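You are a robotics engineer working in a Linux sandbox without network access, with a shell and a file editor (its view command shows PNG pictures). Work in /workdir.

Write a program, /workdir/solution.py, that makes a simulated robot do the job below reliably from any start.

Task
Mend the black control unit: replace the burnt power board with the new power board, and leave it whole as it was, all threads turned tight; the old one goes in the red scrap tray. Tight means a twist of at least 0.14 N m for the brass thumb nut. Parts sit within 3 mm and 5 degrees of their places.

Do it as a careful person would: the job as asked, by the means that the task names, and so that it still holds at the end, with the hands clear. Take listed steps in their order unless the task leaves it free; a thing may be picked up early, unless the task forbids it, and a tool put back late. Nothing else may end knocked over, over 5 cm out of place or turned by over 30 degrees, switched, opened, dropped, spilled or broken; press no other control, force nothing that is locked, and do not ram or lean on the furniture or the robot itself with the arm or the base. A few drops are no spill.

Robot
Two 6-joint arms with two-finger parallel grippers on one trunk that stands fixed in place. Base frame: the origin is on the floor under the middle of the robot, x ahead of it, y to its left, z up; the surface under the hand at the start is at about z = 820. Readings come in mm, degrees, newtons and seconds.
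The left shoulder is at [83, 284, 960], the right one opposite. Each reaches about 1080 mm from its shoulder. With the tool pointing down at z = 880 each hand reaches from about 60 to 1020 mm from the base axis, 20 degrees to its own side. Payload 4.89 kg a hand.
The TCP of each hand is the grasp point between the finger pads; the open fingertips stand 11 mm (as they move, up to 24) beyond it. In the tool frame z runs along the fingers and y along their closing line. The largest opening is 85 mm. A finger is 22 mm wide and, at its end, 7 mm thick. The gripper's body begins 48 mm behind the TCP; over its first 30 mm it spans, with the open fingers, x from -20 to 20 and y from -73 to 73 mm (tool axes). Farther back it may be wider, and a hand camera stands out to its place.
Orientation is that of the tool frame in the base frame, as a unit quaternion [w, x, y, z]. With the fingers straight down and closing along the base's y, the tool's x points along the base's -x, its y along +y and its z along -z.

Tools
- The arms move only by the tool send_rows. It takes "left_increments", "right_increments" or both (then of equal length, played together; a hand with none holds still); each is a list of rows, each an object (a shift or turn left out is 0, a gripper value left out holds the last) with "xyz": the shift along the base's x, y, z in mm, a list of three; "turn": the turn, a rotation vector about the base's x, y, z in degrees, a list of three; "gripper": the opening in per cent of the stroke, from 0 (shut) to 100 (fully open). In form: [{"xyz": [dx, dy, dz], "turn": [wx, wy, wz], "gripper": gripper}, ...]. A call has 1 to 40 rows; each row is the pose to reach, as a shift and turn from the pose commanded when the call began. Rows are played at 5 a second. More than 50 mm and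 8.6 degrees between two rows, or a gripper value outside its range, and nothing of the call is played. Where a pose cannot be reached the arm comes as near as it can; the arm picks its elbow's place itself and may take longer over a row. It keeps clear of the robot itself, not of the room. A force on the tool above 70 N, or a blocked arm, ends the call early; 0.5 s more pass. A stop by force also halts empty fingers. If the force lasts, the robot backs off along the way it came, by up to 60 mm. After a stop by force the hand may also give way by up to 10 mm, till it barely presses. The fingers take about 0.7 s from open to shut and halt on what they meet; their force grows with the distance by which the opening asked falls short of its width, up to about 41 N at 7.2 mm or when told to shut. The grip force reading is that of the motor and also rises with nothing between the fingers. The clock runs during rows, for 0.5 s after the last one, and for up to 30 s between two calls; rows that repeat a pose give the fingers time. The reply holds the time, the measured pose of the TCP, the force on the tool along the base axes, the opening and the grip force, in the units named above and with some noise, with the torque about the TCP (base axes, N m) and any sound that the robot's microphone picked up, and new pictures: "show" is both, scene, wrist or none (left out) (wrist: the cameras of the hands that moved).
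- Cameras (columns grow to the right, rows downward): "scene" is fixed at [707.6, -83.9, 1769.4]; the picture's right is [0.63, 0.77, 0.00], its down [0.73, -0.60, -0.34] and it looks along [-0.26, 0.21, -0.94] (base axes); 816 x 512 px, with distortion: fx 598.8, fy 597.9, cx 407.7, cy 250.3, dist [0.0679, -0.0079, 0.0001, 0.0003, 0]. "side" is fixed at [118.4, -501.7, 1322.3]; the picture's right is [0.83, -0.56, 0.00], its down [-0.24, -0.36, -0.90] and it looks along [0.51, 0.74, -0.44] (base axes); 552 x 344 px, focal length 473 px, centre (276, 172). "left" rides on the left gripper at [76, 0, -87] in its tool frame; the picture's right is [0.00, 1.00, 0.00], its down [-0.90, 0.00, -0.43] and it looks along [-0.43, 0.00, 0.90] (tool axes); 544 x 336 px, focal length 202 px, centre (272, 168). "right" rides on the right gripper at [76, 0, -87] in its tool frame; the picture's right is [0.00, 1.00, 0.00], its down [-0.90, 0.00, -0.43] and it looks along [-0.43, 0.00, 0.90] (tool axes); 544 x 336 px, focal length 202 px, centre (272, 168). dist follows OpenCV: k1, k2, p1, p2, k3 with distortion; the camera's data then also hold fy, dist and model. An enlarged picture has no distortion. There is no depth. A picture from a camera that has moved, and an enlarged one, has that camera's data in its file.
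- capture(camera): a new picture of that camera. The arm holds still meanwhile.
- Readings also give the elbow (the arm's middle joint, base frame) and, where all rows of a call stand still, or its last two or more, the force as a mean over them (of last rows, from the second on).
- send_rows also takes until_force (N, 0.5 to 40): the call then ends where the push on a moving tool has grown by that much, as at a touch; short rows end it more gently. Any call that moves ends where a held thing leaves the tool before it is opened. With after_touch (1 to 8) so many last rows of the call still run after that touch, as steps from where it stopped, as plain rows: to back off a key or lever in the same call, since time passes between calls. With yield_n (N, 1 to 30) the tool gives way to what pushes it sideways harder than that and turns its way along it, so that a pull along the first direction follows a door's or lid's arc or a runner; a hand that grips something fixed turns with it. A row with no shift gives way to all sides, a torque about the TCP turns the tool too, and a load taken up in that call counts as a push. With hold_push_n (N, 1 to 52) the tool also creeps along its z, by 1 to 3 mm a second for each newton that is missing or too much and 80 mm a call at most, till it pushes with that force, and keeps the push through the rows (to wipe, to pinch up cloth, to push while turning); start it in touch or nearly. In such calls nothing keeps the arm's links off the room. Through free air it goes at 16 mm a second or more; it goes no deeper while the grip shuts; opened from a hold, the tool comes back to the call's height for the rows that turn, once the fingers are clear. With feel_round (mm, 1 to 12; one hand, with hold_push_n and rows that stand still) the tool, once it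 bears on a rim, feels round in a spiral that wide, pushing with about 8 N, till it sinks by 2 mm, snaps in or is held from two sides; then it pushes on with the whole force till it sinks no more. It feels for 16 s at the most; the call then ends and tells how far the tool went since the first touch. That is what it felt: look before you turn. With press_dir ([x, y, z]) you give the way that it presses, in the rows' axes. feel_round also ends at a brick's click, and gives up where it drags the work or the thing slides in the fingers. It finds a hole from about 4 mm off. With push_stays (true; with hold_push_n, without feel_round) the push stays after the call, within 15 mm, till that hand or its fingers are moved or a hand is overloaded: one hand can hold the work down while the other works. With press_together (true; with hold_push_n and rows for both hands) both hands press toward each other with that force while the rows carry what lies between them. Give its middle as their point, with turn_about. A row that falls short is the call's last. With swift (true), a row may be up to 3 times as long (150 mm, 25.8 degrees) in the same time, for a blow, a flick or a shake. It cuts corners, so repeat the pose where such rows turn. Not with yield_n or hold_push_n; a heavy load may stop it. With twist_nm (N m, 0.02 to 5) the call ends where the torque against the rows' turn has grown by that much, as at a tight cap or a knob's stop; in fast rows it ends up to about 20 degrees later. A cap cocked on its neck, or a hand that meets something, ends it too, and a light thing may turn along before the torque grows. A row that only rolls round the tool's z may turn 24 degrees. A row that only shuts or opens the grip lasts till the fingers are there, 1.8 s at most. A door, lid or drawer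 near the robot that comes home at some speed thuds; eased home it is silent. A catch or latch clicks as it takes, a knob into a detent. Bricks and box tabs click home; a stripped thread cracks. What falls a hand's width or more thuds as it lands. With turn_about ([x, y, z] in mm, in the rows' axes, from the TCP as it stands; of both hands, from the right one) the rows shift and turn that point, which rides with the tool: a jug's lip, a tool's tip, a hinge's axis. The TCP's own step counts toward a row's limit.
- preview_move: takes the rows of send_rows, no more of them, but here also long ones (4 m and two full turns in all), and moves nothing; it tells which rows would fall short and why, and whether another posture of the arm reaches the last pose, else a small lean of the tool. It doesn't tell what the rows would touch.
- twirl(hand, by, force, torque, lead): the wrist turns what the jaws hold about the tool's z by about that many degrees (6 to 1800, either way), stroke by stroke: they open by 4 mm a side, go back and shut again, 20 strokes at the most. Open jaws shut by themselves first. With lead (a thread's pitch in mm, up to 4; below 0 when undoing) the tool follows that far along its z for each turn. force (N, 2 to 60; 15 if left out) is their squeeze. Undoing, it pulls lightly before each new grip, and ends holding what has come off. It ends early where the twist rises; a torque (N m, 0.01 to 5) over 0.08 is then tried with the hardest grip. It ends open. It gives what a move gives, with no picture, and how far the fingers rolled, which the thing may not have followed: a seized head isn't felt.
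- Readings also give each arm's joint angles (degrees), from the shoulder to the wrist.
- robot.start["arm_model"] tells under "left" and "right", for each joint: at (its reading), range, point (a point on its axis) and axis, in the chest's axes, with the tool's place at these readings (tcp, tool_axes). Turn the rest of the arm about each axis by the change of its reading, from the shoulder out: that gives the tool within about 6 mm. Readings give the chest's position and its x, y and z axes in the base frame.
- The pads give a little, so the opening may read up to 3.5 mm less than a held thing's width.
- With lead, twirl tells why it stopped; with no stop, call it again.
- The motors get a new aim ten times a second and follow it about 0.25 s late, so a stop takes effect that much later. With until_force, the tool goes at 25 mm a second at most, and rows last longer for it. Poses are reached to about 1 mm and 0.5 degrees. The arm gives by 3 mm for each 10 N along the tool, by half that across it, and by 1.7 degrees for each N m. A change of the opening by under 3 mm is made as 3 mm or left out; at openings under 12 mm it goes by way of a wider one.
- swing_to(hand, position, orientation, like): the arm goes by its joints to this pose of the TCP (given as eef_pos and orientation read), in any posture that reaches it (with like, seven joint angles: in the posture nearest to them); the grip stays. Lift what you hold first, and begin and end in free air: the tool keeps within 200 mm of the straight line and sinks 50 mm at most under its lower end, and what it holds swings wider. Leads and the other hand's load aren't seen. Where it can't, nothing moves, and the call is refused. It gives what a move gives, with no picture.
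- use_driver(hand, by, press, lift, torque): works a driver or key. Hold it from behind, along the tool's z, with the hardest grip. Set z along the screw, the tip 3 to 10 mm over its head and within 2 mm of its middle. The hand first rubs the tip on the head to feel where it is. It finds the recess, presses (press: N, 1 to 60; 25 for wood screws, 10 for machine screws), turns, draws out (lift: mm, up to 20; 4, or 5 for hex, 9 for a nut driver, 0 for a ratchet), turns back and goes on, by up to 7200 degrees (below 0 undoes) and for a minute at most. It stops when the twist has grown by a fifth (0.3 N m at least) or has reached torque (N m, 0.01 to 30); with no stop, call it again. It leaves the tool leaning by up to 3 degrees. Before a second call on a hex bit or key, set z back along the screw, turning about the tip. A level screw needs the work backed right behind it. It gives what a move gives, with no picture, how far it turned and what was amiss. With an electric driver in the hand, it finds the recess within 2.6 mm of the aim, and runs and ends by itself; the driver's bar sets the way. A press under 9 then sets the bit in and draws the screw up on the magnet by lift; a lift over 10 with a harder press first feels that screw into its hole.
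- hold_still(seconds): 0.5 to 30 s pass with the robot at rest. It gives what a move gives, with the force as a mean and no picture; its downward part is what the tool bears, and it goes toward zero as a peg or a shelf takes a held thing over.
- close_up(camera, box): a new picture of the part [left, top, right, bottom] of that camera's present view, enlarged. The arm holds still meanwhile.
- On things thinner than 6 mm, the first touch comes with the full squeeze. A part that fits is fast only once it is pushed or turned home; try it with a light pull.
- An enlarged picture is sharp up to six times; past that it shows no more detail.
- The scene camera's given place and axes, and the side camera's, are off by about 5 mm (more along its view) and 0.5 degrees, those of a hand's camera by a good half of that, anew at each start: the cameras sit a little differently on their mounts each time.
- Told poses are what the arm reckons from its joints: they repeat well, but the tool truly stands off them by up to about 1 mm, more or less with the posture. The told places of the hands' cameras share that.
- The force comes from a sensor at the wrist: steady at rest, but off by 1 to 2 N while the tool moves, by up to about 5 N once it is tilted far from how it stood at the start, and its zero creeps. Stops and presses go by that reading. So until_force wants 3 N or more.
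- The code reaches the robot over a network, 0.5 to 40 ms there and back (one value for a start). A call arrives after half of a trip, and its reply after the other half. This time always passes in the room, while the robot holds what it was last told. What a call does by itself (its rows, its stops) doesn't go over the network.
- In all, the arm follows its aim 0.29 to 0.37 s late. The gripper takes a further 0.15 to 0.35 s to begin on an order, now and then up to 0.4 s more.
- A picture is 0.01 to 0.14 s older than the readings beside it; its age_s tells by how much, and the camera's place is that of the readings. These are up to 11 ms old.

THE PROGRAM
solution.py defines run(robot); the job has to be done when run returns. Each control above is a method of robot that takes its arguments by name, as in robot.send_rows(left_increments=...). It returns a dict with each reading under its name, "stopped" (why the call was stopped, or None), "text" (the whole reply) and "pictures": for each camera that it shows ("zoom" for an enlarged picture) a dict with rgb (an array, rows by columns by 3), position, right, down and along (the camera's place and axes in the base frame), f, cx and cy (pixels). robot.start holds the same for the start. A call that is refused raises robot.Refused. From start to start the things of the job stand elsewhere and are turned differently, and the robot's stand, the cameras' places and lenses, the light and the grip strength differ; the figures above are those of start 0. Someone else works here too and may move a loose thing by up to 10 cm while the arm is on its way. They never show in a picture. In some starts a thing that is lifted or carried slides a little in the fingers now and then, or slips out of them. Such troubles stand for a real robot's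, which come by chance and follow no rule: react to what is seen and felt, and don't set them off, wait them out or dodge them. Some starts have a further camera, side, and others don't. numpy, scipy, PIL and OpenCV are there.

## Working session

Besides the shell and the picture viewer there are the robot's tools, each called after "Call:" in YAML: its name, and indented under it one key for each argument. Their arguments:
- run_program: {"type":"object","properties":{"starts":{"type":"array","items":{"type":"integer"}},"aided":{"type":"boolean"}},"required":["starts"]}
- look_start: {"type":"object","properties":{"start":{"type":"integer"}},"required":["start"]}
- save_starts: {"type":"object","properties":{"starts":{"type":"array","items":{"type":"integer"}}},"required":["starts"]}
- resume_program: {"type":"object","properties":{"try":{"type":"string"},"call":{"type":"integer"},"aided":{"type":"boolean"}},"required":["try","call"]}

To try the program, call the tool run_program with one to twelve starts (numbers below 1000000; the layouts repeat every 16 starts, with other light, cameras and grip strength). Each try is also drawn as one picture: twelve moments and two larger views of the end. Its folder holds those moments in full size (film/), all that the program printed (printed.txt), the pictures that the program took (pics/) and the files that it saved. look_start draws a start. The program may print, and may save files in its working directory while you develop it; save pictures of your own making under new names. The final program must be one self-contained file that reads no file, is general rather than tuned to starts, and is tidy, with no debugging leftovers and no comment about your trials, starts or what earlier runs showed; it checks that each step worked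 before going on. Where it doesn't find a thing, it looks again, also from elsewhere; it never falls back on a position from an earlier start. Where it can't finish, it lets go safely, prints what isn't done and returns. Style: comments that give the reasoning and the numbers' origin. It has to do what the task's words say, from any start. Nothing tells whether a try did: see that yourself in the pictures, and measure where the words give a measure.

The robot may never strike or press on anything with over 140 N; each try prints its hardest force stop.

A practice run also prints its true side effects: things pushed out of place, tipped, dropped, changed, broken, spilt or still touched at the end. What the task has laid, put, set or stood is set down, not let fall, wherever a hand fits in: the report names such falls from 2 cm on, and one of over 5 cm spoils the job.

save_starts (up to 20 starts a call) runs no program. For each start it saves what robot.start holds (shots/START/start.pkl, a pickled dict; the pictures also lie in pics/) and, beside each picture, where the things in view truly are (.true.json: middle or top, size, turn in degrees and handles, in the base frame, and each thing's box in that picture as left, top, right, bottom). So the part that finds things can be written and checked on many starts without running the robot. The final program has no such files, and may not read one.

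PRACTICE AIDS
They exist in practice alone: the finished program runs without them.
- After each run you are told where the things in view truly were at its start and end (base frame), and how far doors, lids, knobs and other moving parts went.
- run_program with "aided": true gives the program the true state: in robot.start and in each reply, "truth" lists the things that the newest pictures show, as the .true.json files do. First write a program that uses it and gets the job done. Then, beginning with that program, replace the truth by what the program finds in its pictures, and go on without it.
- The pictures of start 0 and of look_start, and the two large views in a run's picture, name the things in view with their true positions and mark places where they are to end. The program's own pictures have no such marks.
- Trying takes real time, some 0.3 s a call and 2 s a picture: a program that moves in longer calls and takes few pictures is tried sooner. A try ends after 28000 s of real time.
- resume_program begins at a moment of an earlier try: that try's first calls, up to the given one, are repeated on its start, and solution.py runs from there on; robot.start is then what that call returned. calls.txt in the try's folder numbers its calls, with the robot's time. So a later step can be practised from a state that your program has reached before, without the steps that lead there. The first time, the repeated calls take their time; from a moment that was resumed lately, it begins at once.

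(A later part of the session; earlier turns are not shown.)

```bash
cd /workdir; cat dev/src/60_handling.py
```

```text
# ----------------------------------------------------------------------------
# Picking up, carrying and putting down.
# ----------------------------------------------------------------------------

ATTEMPTS = 8            # at any one step
SAG = 8.0               # how far a part can slide down in the fingers and still be held


def grip_pose(shape, turn=0.0, lean=0.0):
    """The tool's pose in the frame of a part that it holds.

    It leans about the fingers' closing line, through the middle of their last 22 mm, and
    rises by what their corners then dip; a positive lean brings the camera up.
    """
    height = shape.grip_z - 13 + 5 * abs(np.sin(np.radians(lean)))
    return flat(0, 0, height, turn) @ pose(turn=(0, lean, 0)) @ pose((0, 0, 13)) @ DOWN


def play_for(thing):
    """By how much the fingers stand wider than a thing; beside a nut, the lid's fins are in the way."""
    return 7.0 if thing.shape is NUT and thing.mounted else 11.5


@dataclass
class Plan:
    arm: Arm
    grip: np.ndarray
    goal: np.ndarray


@dataclass
class Load:
    """A thing in the fingers."""
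    arm: Arm
    thing: Thing
    grip: np.ndarray            # the tool's pose in its frame
    seeming: np.ndarray = None  # the same as the hand's camera showed it


class Handling(Bench):

    def __init__(self, robot):
        super().__init__(robot)
        self.load = None
        self.stray = None       # a part that got away and has yet to be seen to
        self.missed = []        # poses at which a grip or a hold did not come about

    def finger_room(self, thing, T):
        """How far the open fingers at T stay from other things that stand higher than their tips."""
        inside = (thing.shape.grip_width + play_for(thing)) / 2
        tips = apply(T, list(itertools.product((-11, -5, 0, 5, 11), (-inside - 8, -inside, inside, inside + 8),
                                               [FINGERTIP])))
        room = np.inf
        for other in self.things:
            if other is not thing and other.at is not None:
                local = apply(inv(other.at), tips)
                for half, at, top in other.shape.blocks or [(other.shape.half, (0, 0), other.shape.height)]:
                    distance = norm(np.maximum(abs(local[:, :2] - at) - half, 0), axis=1)
                    room = np.min(distance, where=local[:, 2] < top, initial=room)
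        return room

    def nut_room(self, nut, poses):
        """How well the fingers at each of the poses get round a nut, up to 6 for the best.

        Where the table is not known to be bare, there may be something that is not of the job.
        """
        depth = distance_transform_edt(self.bare, CELL) - distance_transform_edt(~self.bare, CELL)
        merits = []
        for T in poses:
            charted = self.at_points(depth, apply(T, [(0, -20, FINGERTIP), (0, 20, FINGERTIP)])).min()
            misses = sum(apart(T, P)[0] < 12 and abs(T[:3, 1] @ P[:3, 1]) > 0.9 for P in self.missed)
            merits.append(min(self.finger_room(nut, T), 4) + np.clip(charted / 4, -2, 2) - 5 * misses)
        return np.array(merits)

    def grips(self, thing, start, lean):
        """The ways to take a thing that lies at start."""
        if thing.shape is not NUT:
            return [grip_pose(thing.shape, turn, lean) for turn in (0, 180)]
        # A nut that has fallen may stand right beside something; the pads still cover it 6 mm off centre.
        turns, asides = np.mgrid[0:360:15, -6:7:6].reshape(2, -1)
        level, faults = start, abs(asides) / 6
        if tilt_of(start) > TUMBLED:    # it is taken lower, and best along or across its axis
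            level, faults = lifted(support(start)[0], -4), faults + abs(np.sin(np.radians(2 * turns)))
        poses = [level @ grip_pose(NUT, turn, lean) @ pose((aside, 0, 0)) for turn, aside in zip(turns, asides)]
        merits = self.nut_room(thing, poses) - faults
        return [inv(start) @ T for T in itertools.compress(poses, merits > merits.max() - 0.5)]

    def route(self, arm, start, grips, goals):
        """Of the grips and goals that an arm reaches, the pair with the least rolling, or None."""
        options = []
        now = arm.split(arm.aim)[5]
        for grip, goal in itertools.product(grips, goals):
            first, last = arm.split(start @ grip)[5], arm.split(goal @ grip)[5]
            cost = abs(first - now) + abs(last - first) + 10 * max(0, abs(last) - 150, abs(first) - 150)
            options.append((cost, Plan(arm, grip, goal)))
        for _, plan in sorted(options, key=lambda option: option[0])[:30]:
            if arm.reaches(plan.goal @ plan.grip, hover(plan.goal @ plan.grip)):
                return plan
        return None

    def plan(self, thing, start, goals, exact=False):
        """How to bring a thing from start to one of the goals, or None.

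        Exact work is done upright by the calibrated hand. Otherwise a far place is reached
        by the other arm or by leaning: up to 25 degrees with the camera low, beyond which
        it would no longer clear the unit, and up to 30 between the studs.
        """
        leans = [0] if exact else [0, 12, -12, 20, -20, 25, -25, 30]
        if not exact and (thing is self.case or norm((start - self.case.at)[:2, 3]) > 60):
            leans.append(40)
        for lean, arm in itertools.product(leans, [self.hand] if exact else self.arms.values()):
            grips = [grip for grip in self.grips(thing, start, lean)
                     if arm.reaches(start @ grip, hover(start @ grip))]
            plan = self.route(arm, start, grips, goals)
            if plan:
                return plan
        return None

    def seats(self, thing):
        """The poses in which a part may sit in the case."""
        turns = range(0, 360, 15) if thing.shape is NUT else [0]
        return [self.case.at @ thing.seat @ flat(0, 0, 0, turn) for turn in turns]

    def parking(self, thing, then=None, exact=True):
        """A plan that takes a thing to bare table, from where it can go on: to then, or to its seat."""
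        load = self.load
        if then is None and thing.shape not in (NUT, UNIT):
            then = self.seats(thing)
        if exact:
            spots = self.spots(thing, [self.hand, load.arm] if load else [self.hand])
        else:       # to be handed over; a lean of 25 degrees adds 100 mm of reach
            spots = self.spots(thing, self.arms.values(), REACH + 100)
        now = load.arm.aim @ inv(load.grip) if load else thing.at
        lie = tipped(support(now)[1]) if thing.shape is NUT and tilt_of(now) > TUMBLED else np.eye(4)
        for goals in spots:
            goals = [goal @ lie for goal in goals if then is None or self.plan(thing, goal, then, exact)]
            plan = self.route(load.arm, now, [load.grip], goals) if load else self.plan(thing, now, goals)
            if plan:
                return plan
        raise Setback(f'there is no bare place within reach for the {thing.name}')

    def righting(self, nut):
        """A plan that tips a tumbled nut toward upright, or else takes it to where that can be done.

        Taken across its body, 4 mm from the fingers' end, it can be tipped by 65 degrees: from
        a lean of 25 with the camera low to one of 40 the other way. It rocks on to its next rest.
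        """
        angle = support(nut.at)[1]
        tip = min(angle, 65)
        grip = (pose((0, 0, NUT_MIDDLE), (0, 25 / 65 * tip - angle, 0))
                @ flat(0, 0, FINGERTIP - 4, 180) @ DOWN)

        def clear(arm, T):
            if not arm.reaches(T, hover(T)):
                return False
            balls = arm.balls(T, 32)
            beyond = abs(apply(inv(self.case.at), balls[:, :3])) - (*CASE_BLOCKS[0][0], UNIT.height)
            return np.all(norm(np.maximum(beyond, 0), axis=1) > balls[:, 3])

        T = nut.at @ grip
        arms = [arm for arm in self.arms.values() if clear(arm, T) and self.nut_room(nut, [T])[0] > 3.5]
        for spot in itertools.islice(self.spots(nut, [self.hand]), 150):
            for arm in arms:
                goals = [goal @ tipped(angle - tip) for goal in spot]
                plan = self.route(arm, nut.at, [grip], [goal for goal in goals if clear(arm, goal @ grip)])
                if plan:
                    return plan
            if not arms:
                goals = [goal @ tipped(angle) for goal in spot]
                plan = self.plan(nut, nut.at, [goal for goal in goals if clear(self.hand, goal @ grip)])
                if plan:
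                    return plan
        raise Setback(f'there is no place where the {nut.name} can be stood up')

    def straddle(self, arm, thing, T):
        """Lower the open fingers round a thing that has just been found."""
        # Lengthwise, only the logic board is ever taken; its grip is 26 mm long.
        crosswise = abs((inv(thing.at) @ T)[1, 1]) > 0.5 or thing.shape is NUT
        # From here the fingertips are still over the thing's top.
        above = lifted(T, 22) if tilt_of(thing.at) > TUMBLED else pose(18 * thing.at[:3, 2]) @ T
        arm.move(hover(above), (thing.shape.grip_width if crosswise else 26) + play_for(thing))
        arm.zero = arm.read('force')[2]
        blocked = arm.aim[2, 3] > above[2, 3] + 3 and arm.feel(above, 0)
        if not blocked and arm.feel(T, 8):
            arm.move(lifted(arm.tool, 1.5))
        # Fingers that were stopped by a board's face or a neighbour may still be deep enough.
        if apart(arm.tool, T)[0] > thing.shape.height + FINGERTIP - thing.shape.grip_z - 5:
            self.missed.append(T)
            raise Setback(f'something was in the way of the fingers at the {thing.name}')

    def grasp(self, arm, thing, grip):
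        """Take hold of a thing that has just been found."""
        self.straddle(arm, thing, thing.at @ grip)
        load = self.clasp(arm, thing, thing.at)
        if load.seeming is not None and self.slide(load.grip, load.seeming) > 4.5:
            load.grip = load.seeming    # it did not lie as it seemed to

    def clasp(self, arm, thing, T):
        """Shut the fingers on a thing at T, which they centre, and note how it looks in them."""
        arm.set_fingers(0)
        arm.emptied = None
        grip = inv(T) @ arm.tool
        self.load = Load(arm, thing, grip @ pose((0, apply(inv(grip), UP * thing.shape.height / 2)[1], 0)))
        self.check_hold()
        self.load.seeming = self.seeming_grip(self.load.grip)
        return self.load

    def check_hold(self):
        """Every part's grip is 17 to 26 mm wide; the reading may be 3.5 mm under that."""
        arm, thing, grip = self.load.arm, self.load.thing, self.load.grip
        if not 12 < arm.read('gripper_width') < 30:
            self.load, self.stray = None, thing
            T = (arm.tool if arm.emptied is None else arm.emptied) @ inv(grip)
            if norm((T - thing.at)[:2, 3]) > 15:
                self.note(thing, flat(*T[:2, 3], TABLE, yaw_of(T)))
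            raise Setback(f'the {thing.name} is not in the fingers')

    def draw(self, height=6.0):
        """Raise the held part a little; tells if it has come free, and else lowers it again.

        Even at full stretch, the arm pulls with over 1 N for each mm that it is held back.
        A board that lies aslant is tipped up to 6 degrees further, which frees it if it is wedged.
        """
        arm, thing, start = self.load.arm, self.load.thing, self.load.arm.aim
        middle, slant = thing.at[:3, 3], np.cross(UP, thing.at[:3, 2]) * (thing.shape is not NUT)
        slant *= 6 / max(norm(slant), 0.2)
        shares = [*np.arange(1.5, height, 1.5) / height, 1, 1, 1]
        reply = arm.play([(pose(middle + UP * height * s, slant * s) @ pose(-middle) @ start, None)
                          for s in shares], until_force=25)
        if 'force' in (reply['stopped'] or '') or arm.zero - arm.read('force')[2] > thing.shape.pull:
            arm.move(start)
            return False
        thing.mounted = False
        self.check_hold()
        return True

    def lift(self):
        """Take the held part straight up, slowly while studs or pins still guide it."""
        arm, thing = self.load.arm, self.load.thing
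        if not self.draw():
            thing.mounted = self.sits(thing, 6)     # then its thread or plug holds it
            self.load, self.stray = None, None if thing.mounted else thing
            raise Setback(f'the {thing.name} does not come free')
        arm.move(lifted(arm.aim, np.clip(TABLE + TRANSIT - arm.aim[2, 3], 0, 30)), step=6)
        self.check_hold()
        self.rise(arm)
        self.check_hold()

    def seeming_grip(self, guess):
        """The grip on the held part as the hand's camera shows it, or None."""
        arm, shape = self.load.arm, self.load.thing.shape
        view = self.view(arm.name, shape, arm.tool @ inv(guess))
        tool = view.told @ inv(arm.lens)
        # The slack is given in the tool's axes.
        slack = np.r_[abs(guess[:3, :3]) @ HELD_SLACK[:3], abs(guess[:3, :3]) @ HELD_SLACK[3:]]
        fits = []
        for reach in (4, 10):
            fits.append(fit([view], shape, tool @ inv(guess), slack, reach))
            if fits[-1][1] > 0.55:
                break
        T, score = max(fits, key=lambda found: found[1])
        # The fingers hide up to a third of a part; against the black case, only the lid's label shows.
        return inv(T) @ tool if score > (0.3 if shape is LID else 0.5) else None

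    def slide(self, before, now):
        """How far the held part shifts across the camera's line of sight from one grip to another."""
        top = (0, 0, self.load.thing.shape.face)
        shift = apply(inv(now), top) - apply(inv(before), top)
        sight = apply(inv(before), top) - self.load.arm.lens[:3, 3]
        return norm(np.cross(shift, sight)) / norm(sight)

    def carry(self, goal):
        """Bring the held part over goal, and follow it if it has slid in the fingers.

        This close, the camera is off by 1 to 2 mm, more than a part is known to from
        its pick. So only the change in the picture since then counts.
        """
        load = self.load
        self.travel(load.arm, goal @ load.grip, step=30)
        self.check_hold()
        before, least = (load.grip, 3.0) if load.seeming is None else (load.seeming, 1.0)
        now = self.seeming_grip(before)
        if now is not None and (self.slide(before, now) > least or apart(before, now)[1] > 5):
            load.grip, load.seeming = now @ inv(before) @ load.grip, now

    def height_over(self, goal):
        return (self.load.arm.tool @ inv(self.load.grip) - goal)[2, 3]

    def lower(self, goal, entry, exact=False):
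        """Lower the held part onto goal, slowly from entry mm over it; returns how high it stopped."""
        arm, T = self.load.arm, goal @ self.load.grip
        start = lifted(T, min(entry + 5, TABLE + TRANSIT - T[2, 3]))
        arm.move(hover(T))
        if arm.aim[2, 3] < start[2, 3] + 1 or not arm.feel(start, 0):
            if exact:
                arm.settle(start)
            arm.feel(lifted(T, -6), entry + 11)
        self.check_hold()
        return self.height_over(goal)

    def release(self, T):
        """Let go of the held part, which rests at T."""
        arm, thing = self.load.arm, self.load.thing
        arm.set_fingers(arm.read('gripper_width') + play_for(thing))
        self.load = None
        self.note(thing, T)
        self.rise(arm)

    def set_down(self, goal):
        """Set the held part down on the table or in the tray, and see where it has come to rest."""
        arm, thing = self.load.arm, self.load.thing
        self.carry(goal)
        # A part that the camera could not follow may hang lower than is thought.
        if not -4 < self.lower(goal, 7) < SAG + 3 * (self.load.seeming is None):
            self.bare &= ~self.footprint(thing, T=goal)
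            raise Setback(f'the {thing.name} did not come down on its place')
        self.release(goal)
        self.find(thing, lambda: (arm, arm.aim))

    def park(self):
        self.set_down(self.parking(self.load.thing).goal)

    def fetch(self, thing, planner):
        """Find a thing, plan its way and pick it up; returns its goal."""
        plans = []

        def vantage():
            if tilt_of(thing.at) > TUMBLED and thing is not self.stray:
                self.stray = thing
                raise Setback(f'the {thing.name} has tipped over')
            plans.append(planner())
            return plans[-1].arm, thing.at @ plans[-1].grip

        self.find(thing, vantage)
        self.grasp(plans[-1].arm, thing, plans[-1].grip)
        self.lift()
        return plans[-1].goal

    def take(self, thing, goals, exact):
        """Pick a thing up so that it can be brought to one of the goals; returns that goal.

        If no single grip serves both places, it is first set down nearer.
        """
        for _ in range(4):
            goal = self.fetch(thing, lambda: self.plan(thing, thing.at, goals, exact)
                              or self.parking(thing, goals, exact))
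            if any(goal is wanted for wanted in goals):
                return goal
            self.set_down(goal)
        raise Setback(f'the {thing.name} cannot be brought to its place')

    def sits(self, thing, within=3.0):
        """Whether a part was last seen in its seat or, a nut, on the start of its thread.

        A board or the lid may have dragged the case along, so it is mainly their height that tells.
        """
        if thing.seat is None:
            return False
        T = inv(self.case.at @ thing.seat) @ thing.at
        if thing.shape is NUT:
            return norm(T[:2, 3]) < within and T[2, 3] < NUT_REST + 4 and tilt_of(T) < TUMBLED
        return max(norm(T[:2, 3]) / 2, abs(T[2, 3]) + 1, norm(turn_of(T))) < within

    def let_go(self, *arms):
        """Raise hands off whatever they touch; only a loose part stays in the fingers."""
        if self.load and self.load.thing.mounted:
            self.load = None
        for arm in filter(is_low, arms):
            if not (self.load and self.load.arm is arm):
                arm.set_fingers(min(arm.read('gripper_width') + 7, OPEN))
            self.rise(arm)

    def recover(self):
        """After a setback, bring every part to rest either in its seat or flat on the table."""
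        self.let_go(*self.arms.values())
        thing = self.stray
        if thing and not self.load:
            thing.mounted = False
            self.locate(thing)
            for _ in range(5):
                if thing.shape is NUT and tilt_of(thing.at) > TUMBLED:
                    self.set_down(self.fetch(thing, lambda: self.righting(thing)))
                    self.locate(thing)
            thing.mounted = self.sits(thing)
            if not thing.mounted and (thing.at[2, 3] > TABLE + 1 or tilt_of(thing.at) > 0.5):
                self.fetch(thing, lambda: self.parking(thing))
        if self.load:
            self.park()
        self.stray = None

    def persist(self, step, *arguments):
        """Do a step, and do it again from a tidy bench if it does not work."""
        for attempt in range(ATTEMPTS):
            try:
                if attempt:
                    self.recover()
                return step(*arguments)
            except (Setback, self.robot.Refused) as setback:
                if attempt == ATTEMPTS - 1:
                    raise
                print(f'Trying again: {setback}.')
```

```bash
cd /workdir; cat dev/src/65_holding.py dev/src/70_repair.py
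```

```text
# ----------------------------------------------------------------------------
# Holding the case down. It weighs 5 N and slides easily: the logic board's plug
# would lift it, and a nut would spin it from about 0.1 N m on.
# ----------------------------------------------------------------------------

ELBOW_ROOM = 8.0        # least gap between the two arms' balls
# Dips to be tried in turn: those that only the beaker would meet, the bowl too, and any.
CLUTTER = (range(25), range(25, 50), range(50, 100))


@dataclass
class Hold:
    arm: Arm
    at: np.ndarray
    opening: float
    balls: np.ndarray
    clutter: int        # how far the arm dips into the 100 mm that unknown things may stand up
    way: list = None    # poses that lead there from the arm's home


class Holding(Handling):

    def holds(self, arm, poses, opening, case):
        """Those of the poses that an arm reaches while it stays above tray and parts (22 mm)."""
        poses = list(filter(arm.reaches, poses))
        balls = np.reshape([arm.balls(T, opening) for T in poses], (-1, len(arm.balls(arm.home, 0)), 4))
        height = balls[..., 2] - balls[..., 3] - TABLE
        beside = norm(balls[..., :2] - case[:2, 3], axis=-1) > 110
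        room = self.at_points(distance_transform_edt(self.bare, CELL), balls)
        unknown = beside & (room < balls[..., 3])
        clutter = np.max(100 - height, axis=1, where=unknown, initial=0).astype(int).tolist()
        return [Hold(arm, T, opening, balls[i], clutter[i])
                for i, T in enumerate(poses) if height[i].min() > 27]

    def way_to(self, hold, waiting):
        """Poses that lead from an arm's home to its hold, past the other arm's balls, or None."""
        arm, T = hold.arm, hold.at
        near = lifted(T @ pose((0, 0, -70)), 25)
        behind = T[:3, 2] * (-1, -1, 0) / norm(T[:2, 2])
        aside = np.array([0, -arm.side, 0])
        # To pass under or round the other arm's wrist, the hand may have to come in from farther off.
        for shift in ([], [120 * behind], [240 * behind], [120 * aside], [240 * aside]):
            way = [pose(xyz) @ near for xyz in shift] + [near, lifted(T, 10)]
            path = [P for ends in zip([arm.home] + way, way) for P in arm.path(*ends)]
            if all(arm.reaches(P) and gap(arm.balls(P, hold.opening), waiting) > ELBOW_ROOM
                   for P in reversed(path)):
                return way
        return None

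    def best_hold(self, holds, busy, waiting):
        """The first of the holds that clear the clutter and the other arm best, or None.

        That arm's balls are those that it sweeps at work, and those while it waits for the hold.
        Holds much like one that was missed come last.
        """
        options = []
        for hold in holds:
            space, misses = gap(hold.balls, busy), sum(apart(hold.at, T)[1] < 35 for T in self.missed)
            if space > ELBOW_ROOM:
                options.append(((misses, round((hold.clutter - min(space, 25)) / 5)), hold))
        for _, hold in sorted(options, key=lambda option: option[0])[:20]:
            hold.way = self.way_to(hold, waiting)
            if hold.way:
                return hold
        return None

    def rim_hold(self, case):
        """The arm and grip that draw the logic board out, and the hold that goes with them, or None.

        The other hand comes in along the case, leaning by 50 degrees, and rests a fingertip
        on either long rim: an opening of 74 mm puts the pads' middles over them.
        """
        for clutter, (arm, other), turn, end in itertools.product(
                CLUTTER, itertools.permutations(self.arms.values()), (180, 90, 270), (0, 180)):
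            grip = grip_pose(LOGIC, end + turn)
            T = case @ LOGIC_SEAT @ grip
            rest = case @ flat(0, 0, 0, end) @ pose((-48, 0, RIM + 19), (0, -50, 0)) @ DOWN
            if arm.reaches(T, hover(T)):
                holds = self.holds(other, [rest, rest @ HALF_TURN], 74, case)
                balls = arm.balls(T, 18)
                hold = self.best_hold([hold for hold in holds if hold.clutter in clutter], balls, balls)
                if hold:
                    return arm, grip, hold
        return None

    def lid_hold(self, case, seat):
        """The range that the wrist can turn a nut through, and the hold that goes with it, or None.

        The shut fingers press on the flat of the lid between its fins and its edge, best
        far from the nut. Their lowest corner lies about 9 mm off the middle of their end.
        """
        poses = []
        toward_nut = case if seat[0, 3] > 0 else case @ HALF_TURN
        for x, lean, swing, roll in itertools.product(
                (-48, -20, 5), (40, 50), sorted(range(-150, 151, 15), key=abs), (90, -90, 0, 180)):
            end = flat(x, np.copysign(26, -swing), LID_TOP + 9 * np.sin(np.radians(lean)), swing)
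            poses.append(toward_nut @ end @ pose(turn=(0, -lean, 0)) @ flat(0, 0, FINGERTIP, roll) @ DOWN)
        holds = self.holds(self.helper, poses, 0, case)
        point = apply(case @ seat, (0, 0, NUT.grip_z))
        # Long strokes save time, but keeping out of the clutter comes first.
        for clutter, span in itertools.product(CLUTTER, (2 * WRIST_TURN, 220, 110)):
            for low in np.arange(-WRIST_TURN, WRIST_TURN - span + 1, 55):
                work = [self.hand.upright(point, turn) for turn in np.linspace(low, low + span, int(span / 15))]
                work += [hover(T) for T in work]
                if self.hand.reaches(*work):
                    busy = np.concatenate([self.hand.balls(T, 28) for T in work])
                    waiting = self.hand.balls(hover(self.hand.upright(point, low + span / 2)), 28)
                    hold = self.best_hold([hold for hold in holds if hold.clutter in clutter], busy, waiting)
                    if hold:
                        return low, low + span, hold
        return None

    @contextmanager
    def holding(self, hold):
        """Keep the case pressed down with about 15 N."""
        arm, passed = hold.arm, []
        self.missed.append(hold.at)
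        try:
            for T in hold.way[:-1]:
                passed.append(T)
                arm.move(T, hold.opening)
            passed.append(hold.way[-1])
            zero = arm.read('force')[2]
            if (arm.feel(hold.way[-1], 0, 6) or not arm.feel(lifted(hold.at, -8), 18)
                    or arm.tool[2, 3] > hold.at[2, 3] + 5):
                raise Setback('the second hand did not meet the case where it should')
            for _ in range(4):
                missing = 15 - (arm.read('force')[2] - zero)
                if missing > 2:     # the arm gives by about 0.3 mm a newton
                    arm.play([(lifted(arm.aim, -0.3 * missing * share), None) for share in (0.5, 1, 1)])
            self.missed.pop()
            yield
        finally:
            for T in reversed(passed):
                arm.move(T, step=5 if T is hold.way[-1] else 45)
            self.rest(arm)


# ----------------------------------------------------------------------------
# The repair. Each step starts from what it finds, so that it can be tried again.
# ----------------------------------------------------------------------------

PITCH = 1.0             # of the studs' thread
TURNS = 6.1             # from the thread's start to the lid
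TIGHT = 0.14            # N m, as the task says


class Repair(Holding):

    def __init__(self, robot):
        super().__init__(robot)
        self.origin = None      # where the unit stood, if it had to be brought nearer

    def find_case(self):
        """Look at the case from straight above, with the hand in line with it."""
        def vantage():
            hand = self.hand
            options = [self.case.at @ flat(0, 0, TRANSIT, end) @ DOWN for end in (0, 180)]
            options = [T for T in options if hand.reaches(T)]
            if not options:
                return self.overlook(self.case)
            return hand, min(options, key=lambda T: abs(hand.split(T)[5] - hand.split(hand.aim)[5]))

        self.case.shape = UNIT if self.lid.mounted else CASE
        self.find(self.case, vantage)

    def keep_berths(self, drawing_arm):
        """Keep a place free for each part, the hardest to serve first; tells whether all got one.

        The two power boards, if they have to change grips on their way, share one place.
        """
        for thing in self.things:
            thing.berth = None
        for thing, goals, exact in ((self.new, self.seats(self.new), True),
                                    (self.burnt, self.tray_places(), False)):
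            if not self.plan(thing, thing.at, goals, exact):
                self.burnt.berth = self.parking(thing, goals, exact).goal
        for thing in (self.logic, self.lid, *self.nuts):
            arms = [self.hand, drawing_arm] if thing is self.logic else [self.hand]
            thing.berth = next(self.spots(thing, arms), [None])[0]
            if thing.berth is None:
                return False
        return True

    def workable(self, T):
        """Whether the job can be done, with 6 mm of reach to spare, on a unit that stands at T."""
        standing, farther = self.case.at, pose((6, 0, 0)) @ T
        self.note(self.case, T)
        try:
            drawing = self.rim_hold(farther)
            return (drawing and all(self.lid_hold(farther, seat) for seat in NUT_SEATS)
                    and self.keep_berths(drawing[0]))
        except Setback:
            return False
        finally:
            self.note(self.case, standing)

    def bring_near(self):
        """If the two arms cannot work on the unit where it stands, carry it to where they can."""
        case = self.case

        def planner():
            for thing in self.things:
                thing.berth = None
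            distance = np.maximum(*(norm(self.grid - arm.base, axis=-1) for arm in self.arms.values()))
            for goals in itertools.islice(self.spots(case, [self.hand], cost=3 * distance), 15):
                for goal in sorted(goals, key=lambda goal: apart(goal, case.at)[1])[:8]:
                    plan = self.plan(case, case.at, [goal])
                    if plan and self.workable(goal):
                        return plan
            raise Setback('there is no place where both hands can work on the unit')

        self.find_case()
        if not self.workable(case.at):
            if self.origin is None:
                self.origin = case.at
            self.set_down(self.fetch(case, planner))
            self.chart()

    def put_back(self):
        """A unit that is well within the task's 5 cm and 30 degrees of its place is spared another carry."""
        if self.origin is not None and np.any(np.greater(apart(self.origin, self.case.at), (35, 20))):
            self.set_down(self.take(self.case, [self.origin], False))

    def rolls(self, point, start, end, rise=0.0):
        """Steps that roll the upright hand about a point, from one turn of the wrist to another."""
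        shares = np.linspace(0, 1, int(np.ceil(abs(end - start) / 23.8)) + 1)[1:]      # 24 degrees a row
        return [(self.hand.upright(point + UP * rise * s, start + (end - start) * s), None) for s in shares]

    def regrip(self, point, start, end, opening):
        """Steps that let go of a nut, turn the wrist back and take it again."""
        here = self.hand.upright(point, start)
        return [(here, None), (here, NUT.grip_width + 6), *self.rolls(point, start, end),
                (self.hand.upright(point, end), opening)]

    @contextmanager
    def at_nut(self, nut):
        """Have the hand over a nut and the unit held down; gives the ends of the wrist's stroke."""
        self.find_case()
        found = self.lid_hold(self.case.at, nut.seat)
        if not found:
            raise Setback('no second hand can reach the lid to hold it down')
        low, high, hold = found
        hand, before = self.hand, self.case.at
        waiting = hover(hand.upright(nut.at[:3, 3], (low + high) / 2))
        self.travel(hand, waiting, 28)
        with self.holding(hold):
            # Pressing may have shifted it a little; the two hands now hide much of it.
            if not self.confirm(hand.name, self.case, sure=0.25) or max(apart(before, self.case.at)) > 4:
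                raise Setback('the unit has moved')
            try:
                yield low, high
            finally:
                self.let_go(hand)
                hand.move(waiting)

    def unscrew(self, nut):
        """Turn a nut off its stud and lift it away."""
        hand = self.hand
        with self.at_nut(nut) as (low, high):
            travel = (high - low) / 360 * PITCH
            start = apply(nut.at, (0, 0, NUT.grip_z))
            self.straddle(hand, nut, hand.upright(start, low))
            hand.set_fingers(0)
            for stroke in range(int(2 * TURNS * PITCH / travel)):
                point = start + UP * min(stroke * travel, TURNS * PITCH)
                # An opening of 16 mm squeezes with about 25 N.
                steps = self.regrip(point, high, low, 16) if stroke else []
                hand.play(steps + self.rolls(point, low, high, travel))
                if (stroke + 1) * travel > (TURNS + 0.2) * PITCH:
                    self.clasp(hand, nut, lifted(nut.at, TURNS * PITCH))
                    if self.draw():
                        return self.lift()
                    self.load = None
            raise Setback(f'the {nut.name} does not come off')

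    def unplug(self, logic):
        """Draw the logic board out; it is a push fit, which holds more than the case weighs."""
        self.find_case()
        found = self.rim_hold(self.case.at)
        if not found:
            raise Setback('no second hand can reach the case to hold it down')
        arm, grip, hold = found
        self.travel(arm, logic.at @ grip)
        self.grasp(arm, logic, grip)
        with self.holding(hold):
            if not self.draw(10):       # its plug lets go at about 6 N
                raise Setback('the logic board does not come out')
        self.lift()

    def pick_off(self, lid):
        self.find_case()
        self.fetch(lid, lambda: self.parking(lid))

    def remove(self, thing, draw):
        """Take a part off the unit and leave it on the table."""
        if thing.mounted:
            draw(thing)
            self.park()

    def tray_places(self):
        """Either way along the tray, a board fits in it within 18 degrees."""
        return [self.tray.at @ flat(0, 0, TRAY_FLOOR, end + yaw) for end in (0, 180) for yaw in (0, -18, 18)]

    def scrap(self):
        burnt, tray = self.burnt, self.tray
        if burnt.mounted:
            self.find_case()
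        self.find(tray)
        self.set_down(self.take(burnt, self.tray_places(), False))
        self.find(tray)
        T = inv(tray.at) @ burnt.at
        if np.any(abs(T[:2, 3]) > np.subtract(TRAY.half, POWER.half[1])) or tilt_of(T) > 6:
            raise Setback('the burnt power board is not in the tray')

    def insert(self, thing, tips, rest):
        """Bring a part down over studs or pins with their tips at that height, to rest mm over its seat."""
        hand = self.hand
        self.find_case()
        goal = self.take(thing, self.seats(thing), True)
        entry = tips - thing.seat[2, 3]
        # A part that twice seems too high may have slid down in the fingers; a look will then tell.
        for leeway in (1.5, min(SAG, entry - rest - 3)):
            self.carry(goal)
            height = self.lower(goal, entry, exact=True)
            if rest + 1.5 < height < entry + 3:     # it stands on the tips, or the lid's 3 mm lip on the rim
                hand.play([(hand.aim, None)] * 5, hold_push_n=8, feel_round=4)
                self.check_hold()
                height = self.height_over(goal)
            if -2.5 < height - rest < leeway:
                thing.mounted, thing.at = True, goal
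                return
        raise Setback(f'the {thing.name} does not go down into its place')

    def leave_seated(self, thing, rest=0.0):
        """Let go of a part in its seat, which may have been dragged a little, and see that it lies there."""
        held = self.hand.tool @ inv(self.load.grip)
        self.release(slid(lifted(self.case.at @ thing.seat, rest), held))
        self.travel(self.hand, self.hand.aim, OPEN)
        if not (self.confirm(self.hand.name, thing) and self.sits(thing)):
            self.stray = thing
            raise Setback(f'the {thing.name} does not lie in its place')

    def fit_loose(self, thing, tips, rest=0.0):
        """Fit a part that simply rests in its place."""
        if not thing.mounted:
            self.insert(thing, tips, rest)
            self.leave_seated(thing, rest)

    def fit_logic(self):
        """The logic board rests 1 mm high until about 15 N snap it into its plug."""
        hand, logic = self.hand, self.logic
        if logic.mounted:
            self.find_case()
            grip = self.plan(logic, logic.at, [logic.at], True).grip
            self.travel(hand, logic.at @ grip)
            self.grasp(hand, logic, grip)
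        else:
            self.insert(logic, STUD_TIP, 1)
        snapped, zero = False, hand.read('force')[2]
        while not snapped and hand.read('force')[2] < zero + 28 and self.height_over(logic.at) > -4:
            snapped = 'snap' in hand.play([(lifted(hand.aim, -depth), None) for depth in (1, 2, 2)])['text']
        pressed = hand.read('force')[2] > zero + 25
        hand.move(hand.tool)
        self.leave_seated(logic)
        if not (snapped or pressed):
            raise Setback('the logic board does not snap in')

    def tighten(self, point, start):
        """Turn a nut on with the hardest grip, 2 degrees at a time; returns the greatest twist.

        It goes from snug to tight within 4 degrees. Half as much again as the task asks
        covers the sensor's noise and the thread's friction.
        """
        hand, twist = self.hand, 0.0
        zero = hand.read('moment')[2]
        hand.set_fingers(0)
        for turn in np.arange(start - 2, start - 61, -2):
            hand.play([(hand.upright(point, turn), None)] * 2)
            twist = max(twist, hand.read('moment')[2] - zero)
            if twist > 1.5 * TIGHT:
                break
        return twist, turn

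    def fit_nut(self, nut):
        hand = self.hand
        self.fit_loose(nut, STUD_TIP, NUT_REST)
        with self.at_nut(nut) as (low, high):
            travel = (high - low) / 360 * PITCH
            point = apply(nut.at, (0, 0, NUT.grip_z + 1))
            self.straddle(hand, nut, hand.upright(point, high))
            turn = high
            for turns in (TURNS + 0.3, 1, 1, 2):
                for _ in range(int(np.ceil(turns * PITCH / travel))):
                    # 1.5 mm of push start the thread; so light a grip slips once the nut is snug.
                    pushed = point - 1.5 * UP
                    hand.play(self.regrip(point, turn, high, 17) + [(hand.upright(pushed, high), None)]
                              + self.rolls(pushed, high, low, -travel))
                    turn = low
                hand.play(self.regrip(point, turn, high, None) + [(hand.upright(point, high), None)])
                twist, turn = self.tighten(point, high)
                if hand.read('gripper_width') < 14:
                    self.stray = nut
                    raise Setback(f'the {nut.name} has come off its stud')
                if twist > 1.35 * TIGHT:
                    return
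            raise Setback(f'the {nut.name} does not come tight')

    def steps(self):
        """What has to be done, in its order: words, method and arguments."""
        return [
            ('find the things', self.survey),
            ('bring the unit within reach', self.bring_near),
            ('calibrate the camera', self.calibrate),
            *((f'take off the {nut.name}', self.remove, nut, self.unscrew) for nut in self.nuts),
            ('take off the lid', self.remove, self.lid, self.pick_off),
            ('take out the logic board', self.remove, self.logic, self.unplug),
            ('lay the burnt power board in the scrap tray', self.scrap),
            ('fit the new power board', self.fit_loose, self.new, PIN_TIP),
            ('plug in the logic board', self.fit_logic),
            ('put on the lid', self.fit_loose, self.lid, STUD_TIP),
            *((f'screw the {nut.name} tight', self.fit_nut, nut) for nut in self.nuts),
            ('put the unit back', self.put_back),
        ]

    def withdraw(self):
        """Set down what is still held, wherever it first touches, and take both hands away."""
        self.let_go(*self.arms.values())
        if self.load:
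            with suppress(Setback):
                self.park()
        if self.load:
            arm = self.load.arm
            arm.feel(lifted(arm.aim, -self.height_over(flat(0, 0, TABLE - 5))), 10)
            self.release(arm.tool @ inv(self.load.grip))
        for arm in self.arms.values():
            self.rest(arm)


def run(robot):
    repair = Repair(robot)
    steps = repair.steps()
    try:
        while steps:
            repair.persist(*steps[0][1:])
            del steps[0]
    except (Setback, robot.Refused) as reason:
        print(f'Stopped: {reason}. Not done:', '; '.join(step[0] for step in steps))
    try:
        repair.withdraw()
    except (Setback, robot.Refused) as reason:
        print(f'The hands could not be taken away: {reason}.')
```

```bash
cd /workdir; cat dev/state.py dev/x_drop.py dev/ds.py dev/t33.py dev/build.sh dev/debug.py; ls runs | grep -E '03[012]'
```

```text
# ---- state dump / restore for resumed tries ----
import zlib as _zl, base64 as _b64
_states = {}
def dump_state(rep, tag):
    start = dict(rep.robot.start); start['pictures'] = {k: {**v, 'rgb': np.asarray(v['rgb']).shape} for k, v in start['pictures'].items()}
    s = dict(tag=tag, call=_n['call'], start={k: v for k, v in start.items() if k != 'truth'},
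             things=[dict(at=t.at, mounted=t.mounted, berth=t.berth) for t in rep.things], unit=rep.case.shape is UNIT,
             bare=np.packbits(rep.bare), specks=np.packbits(rep.specks), origin=rep.origin, stray=rep.things.index(rep.stray) if rep.stray else None,
             readings={k: v for k, v in rep.hand.readings.items() if k not in ('pictures', 'text', 'truth')},
             arms={n: dict(mount=a.mount, calibrated=a.calibrated, aim=a.aim) for n, a in rep.arms.items()})
    _states[_n['call']] = _zl.compress(_pk.dumps(s)); _pk.dump(_states, open('states.pkl', 'wb')); LOG('STATE', _n['call'], tag)
def restore_state(robot, blob):
    s = _pk.loads(_zl.decompress(_b64.b64decode(blob))); start = s['start']
    for v in start['pictures'].values(): v['rgb'] = np.zeros(v['rgb'], np.uint8)
    robot.start = start; rep = Repair(robot); _n['call'] = s['call']
    for t, d in zip(rep.things, s['things']): t.at, t.mounted, t.berth = d['at'], d['mounted'], d['berth']
    rep.case.shape = UNIT if s['unit'] else CASE; rep.origin = s['origin']; rep.stray = None if s['stray'] is None else rep.things[s['stray']]
    rep.bare, rep.specks = (np.unpackbits(s[k])[:rep.bare.size].reshape(rep.bare.shape).astype(bool) for k in ('bare', 'specks'))
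    rep.hand.readings.update(s['readings'])
    for n, a in rep.arms.items(): a.mount, a.calibrated, a.aim = (s['arms'][n][k] for k in ('mount', 'calibrated', 'aim'))
    return rep
def drop_test(rep, thing, rng, lo, hi):
    """Take a part, let it fall near the case, photograph, then recover."""
    done = []
    def step():
        if done: return
        rep.find_case(); goal = rep.take(thing, rep.seats(thing), True); arm, grip = rep.load.arm, rep.load.grip
        for _ in range(200):
            d = rng.uniform(lo, hi); T = goal @ flat(*(d * heading(rng.uniform(0, 360))), rng.normal(0, .4 * d))
            outer = apply(T, list(itertools.product((-thing.shape.half[0], 0, thing.shape.half[0]), (-thing.shape.half[1], 0, thing.shape.half[1]), [0])))
            ok = rep.at_points(distance_transform_edt(rep.bare, CELL), outer).min() > 25
            if ok and arm.reaches(hover(T @ grip)): break
        rep.travel(arm, T @ grip, step=30); rep.check_hold(); arm.set_fingers(32); arm.set_fingers(0); done.append(1)
        LOG('DROP', _n['call'], thing.name, show(inv(rep.case.at) @ T)[[0, 1, 3]])
        rep.load, rep.stray = None, thing; rep.note(thing, flat(*T[:2, 3], TABLE, yaw_of(T)))
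        rep.travel(*rep.lookout((T[:3, 3] + goal[:3, 3]) / 2, 0, 170), OPEN)
        rep.robot.close_up(camera=rep.hand.name, box=[122, 20, 422, 205]); LOG('SHOT', _n['call'], thing.name)
        arm.move(arm.aim); dump_state(rep, 'dropped ' + thing.name)
        raise Setback('dropped')
    rep.persist(step)
ATTEMPTS = 3
def run(robot):
    rep = Repair(_Robot(robot)); seed = int(np.asarray(robot.start['pictures']['scene']['rgb']).sum()); rng = np.random.default_rng(seed)
    try:
        for words, *step in rep.steps()[:6]:
            rep.persist(*step)
        dump_state(rep, 'lid off')
        if seed % 3:
            for _ in range(6): drop_test(rep, rep.lid, rng, 10, 115)
        rep.persist(rep.remove, rep.logic, rep.unplug)
        dump_state(rep, 'logic off')
        for _ in range(6): drop_test(rep, rep.logic, rng, 10, 105)
    except (Setback, robot.Refused) as e:
        print('Stopped', e)
exec(open('/workdir/dev/vis.py').read())
import zlib,time
NAMES=['case','tray','new power board','burnt power board','logic board','lid','n1','n2']
def drops(pattern):
    """(run, state, index of the part, views) for each drop."""
    out=[]
    for d in sorted(glob.glob(f'/workdir/runs/{pattern}')):
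        run=os.path.basename(d); lines=open(d+'/log.txt').read().split('\n'); m=picmap(run)
        for c,blob in pickle.load(open(d+'/states.pkl','rb')).items():
            s=pickle.loads(zlib.decompress(blob))
            if not s['tag'].startswith('dropped'): continue
            end=min([int(l.split()[0]) for l in lines if 'straddle' in l and l.split()[0].isdigit() and int(l.split()[0])>c]+[c+70])
            views=[]
            for k in sorted(m):
                if c-1<=k<end:
                    j=json.load(open(m[k][:-3]+'json'))
                    if j['position'][2]<1180 and all(norm(np.subtract(j['position'],v.told[:3,3]))>25 for v in views) and norm(np.subtract(j['position'][:2],s['things'][0]['at'][:2,3]))<230 and (j['f']<420):
                        v=load(run,k,s['arms']['right']['mount']); v.call=k; views.append(v)
            out.append((run,c,s,s['stray'],views[:4]))
    return out
if __name__=='__main__':
    for run,c,s,i,views in drops('03[12]_start*'): print(run,c,NAMES[i],[(v.call,round(v.f)) for v in views])
exec(open('/workdir/dev/ds.py').read().split("if __name__")[0])
SH=[CASE,TRAY,POWER,BURNT,LOGIC,LID,NUT,NUT]
def draw_body(im, view, body, T, k=1):
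    for b in body:
        cs = np.array(list(itertools.product((-1, 1), repeat=3))); uv = (view.project(apply(T @ b.at, b.half * cs))[0] + .5) * k
        for i, j in itertools.combinations(range(8), 2):
            if np.sum(cs[i] != cs[j]) == 1: cv2.line(im, tuple(np.int32(uv[i])), tuple(np.int32(uv[j])), (0, 0, 255) if b.at[2,3] < 5 else (255, 0, 255), 1)
def crop(view, body, T, size=200):
    uv, px = view.project(T[:3, 3]); k = size / (190 / px)
    im = cv2.resize(view.rgb[..., ::-1].astype(np.uint8), None, fx=k, fy=k, interpolation=cv2.INTER_CUBIC); draw_body(im, view, body, T, k)
    return cv2.getRectSubPix(im, (size, size), tuple(map(float, uv * k)))
def setup(s, i):
    blocks = [b for j, t in enumerate(s['things']) if j != i and t['at'] is not None and norm((t['at'] - s['things'][i]['at'])[:2, 3]) < 300 for b in placed(SH[j].body, t['at'])]
    grid = level_grid((700, -120), 630, TABLE, CELL); bare = binary_erosion(np.unpackbits(s['bare'])[:grid[..., 0].size].reshape(grid.shape[:2]).astype(bool), iterations=4)
    def isbare(p):
        cells = np.rint((p[..., 1::-1] - grid[0, 0, 1::-1]) / CELL).astype(int); return bare[tuple(np.moveaxis(np.clip(cells, 0, len(bare) - 1), -1, 0))]
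    return blocks, isbare
def job(a):
    run, c, s, i, views = a; blocks, isbare = setup(s, i); t = time.time(); body = SH[i].body
    for v in views:
        if v.f < 210: v.rgb = v.rgb[:203]
    T, q = fit_body(views, body, s['things'][i]['at'][:3, 3], blocks, isbare); t = time.time() - t
    mid = lambda T: apply(T, (0, 0, SH[i].height / 2)).round()
    extra = ''
    if tilt_of(T) < 60:
        P, a = max((fit(views, SH[i], T @ H, FREE_SLACK, 4) for H in (np.eye(4), HALF_TURN)[:1 + (i == 2)]), key=lambda f: f[1]); extra = f'| edges {a:.2f} {tilt_of(P):.0f} {mid(P)}'
    im = np.hstack([crop(v, body, T) for v in views[:2]]); cv2.putText(im, f'{run[9:]}:{c} {tilt_of(T):.0f}', (3, 15), 0, .55, (255, 255, 255), 2)
    return f'{run[9:]}:{c} q {q:.0f} tilt {tilt_of(T):.0f} {mid(T)} t {t:.0f} {extra}', im, (run, c, T)
if __name__ == '__main__':
    import multiprocessing as mp
    res = mp.Pool(2).map(job, drops(sys.argv[1]))
    ims = [r[1] for r in res]; print('\n'.join(r[0] for r in res)); pickle.dump([r[2] for r in res], open(f'/workdir/dev/poses_{sys.argv[1][:3]}.pkl', 'wb'))
    while len(ims) % 4: ims.append(ims[0] * 0)
    cv2.imwrite('/workdir/dev/a.png', np.vstack([np.hstack(ims[i:i + 4]) for i in range(0, len(ims), 4)]))
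cd /workdir; cat dev/src/*.py > dev/final.py; if [ "$1" = final ]; then cp dev/final.py solution.py; else cat dev/final.py dev/debug.py $1 > solution.py; fi; python -c "import solution" && wc -l solution.py


# ---- development wrapper ----
import pickle as _pk, sys as _sys, time as _tm, traceback as _tb
np.set_printoptions(precision=2, suppress=True, linewidth=200)
_log = open('log.txt', 'w'); _n = dict(call=0, pic=0); _fits = []
def show(T): return np.r_[T[:3, 3], yaw_of(T), turn_of(inv(levelled(T)) @ T)[:2]]
def LOG(*a): print(*a, file=_log, flush=True)
def _who():
    names = [f.name for f in _tb.extract_stack()[:-2] if not f.name.startswith(('_', '<')) and f.name not in ('run', 'play', 'main')]
    return '.'.join(names[-3:])
class _Robot:
    def __init__(s, r): s._r = r; s.start = r.start; s.Refused = r.Refused
    def __getattr__(s, k):
        def call(**kw):
            o = getattr(s._r, k)(**kw); _n['call'] += 1
            if k == 'close_up': _n['pic'] = _n['call']; o['pictures']['zoom']['call'] = _n['call']
            return o
        return call
_play = Arm.play
def play(self, steps, **o):
    r = _play(self, steps, **o); e = inv(steps[-1][0]) @ self.tool
    extra = [l for l in r['text'].split('\n') if not l.startswith(('time_s', 'left_', 'right_', 'chest', 'right joints', 'left joints', 'stopped', 'truth'))]
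    LOG('%3d t%.1f %s %s n%d' % (_n['call'], r['time_s'], self.name[0], _who(), len(steps)), self.split(self.tool).round(1), 'e', (self.tool - steps[-1][0])[:3, 3].round(1), round(norm(turn_of(e)), 2),
        'F', self.read('force'), 'Mz', self.read('moment')[2], 'w', self.read('gripper_width'), (r['stopped'] or '')[:60], ' '.join(extra)[:120])
    return r
Arm.play = play
_vi = View.__init__
def _init(self, p, mount=np.eye(4)): _vi(self, p, mount); self.call = p.get('call')
View.__init__ = _init
_fit = fit
def fit(views, shape, guess, slack, reach, calibrate=False):
    m0 = views[0].mount
    T, q = _fit(views, shape, guess, slack, reach, calibrate)
    name = [k for k, v in globals().items() if v is shape and k.isupper()][0]
    LOG('      fit', views[0].call, _who(), name, 'q %.2f' % q, show(T), 'd', show(inv(guess) @ T), *((views[0].mount[:3, 3], turn_of(views[0].mount)) if calibrate else ()))
    _fits.append(dict(calls=[v.call for v in views], shape=name, guess=guess, slack=slack, reach=reach, T=T, q=q, mount=views[0].mount, m0=m0, who=_who()))
    _pk.dump(_fits, open('fits.pkl', 'wb'))
    return T, q
_seek = seek
def seek(view, shape, middle, radius, z):
    r = _seek(view, shape, middle, radius, z); LOG('      seek', view.call, z, [(round(float(s), 2), show(T)[[0, 1, 3]]) for s, T in r]); return r
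_run = run
def run(robot):
    t = _tm.time(); _run(_Robot(robot)); LOG('wall', _tm.time() - t)
def _trace(cls, name, fmt):
    f = getattr(cls, name)
    def g(self, *a, **k):
        r = f(self, *a, **k); LOG('      ' + name, *fmt(self, r, *a)); return r
    setattr(cls, name, g)
_trace(Repair, 'lower', lambda s, r, *a: (s.load.thing.name, '%.1f' % r))
_trace(Repair, 'tighten', lambda s, r, *a: ('%.2f' % r[0], 'after %.0f' % (a[1] - r[1])))
_trace(Repair, 'slide', lambda s, r, b, n: (s.load.thing.name, _who(), '%.2f' % r, (inv(n) - inv(b))[:3, 3], turn_of(inv(n) @ b)))
_trace(Repair, 'locate', lambda s, r, t: (t.name, show(t.at), 'sits', s.sits(t)))
_trace(Repair, 'parking', lambda s, r, t, *a: (t.name, r.arm.name, show(r.goal)))
_persist = Repair.persist
def _p(self, step, *a):
    LOG('STEP', _n['call'], step.__name__, *[x.name for x in a if isinstance(x, Thing)]); return _persist(self, step, *a)
Repair.persist = _p
_si = Setback.__init__
def _sb(self, *a): _si(self, *a); LOG('SETBACK', _n['call'], *a)
Setback.__init__ = _sb
030_start200
030_start201
030_start202
030_start203
030_start204
030_start205
030_start209
030_start210
030_start211
030_start212
030_start213
030_start215
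031_start11
031_start200
031_start202
031_start209
031_start211
031_start213
031_start215
031_start5
031_start7
031_start9
032_start1
032_start11
032_start15
032_start2
032_start5
032_start7
032_start8
032_start9
```

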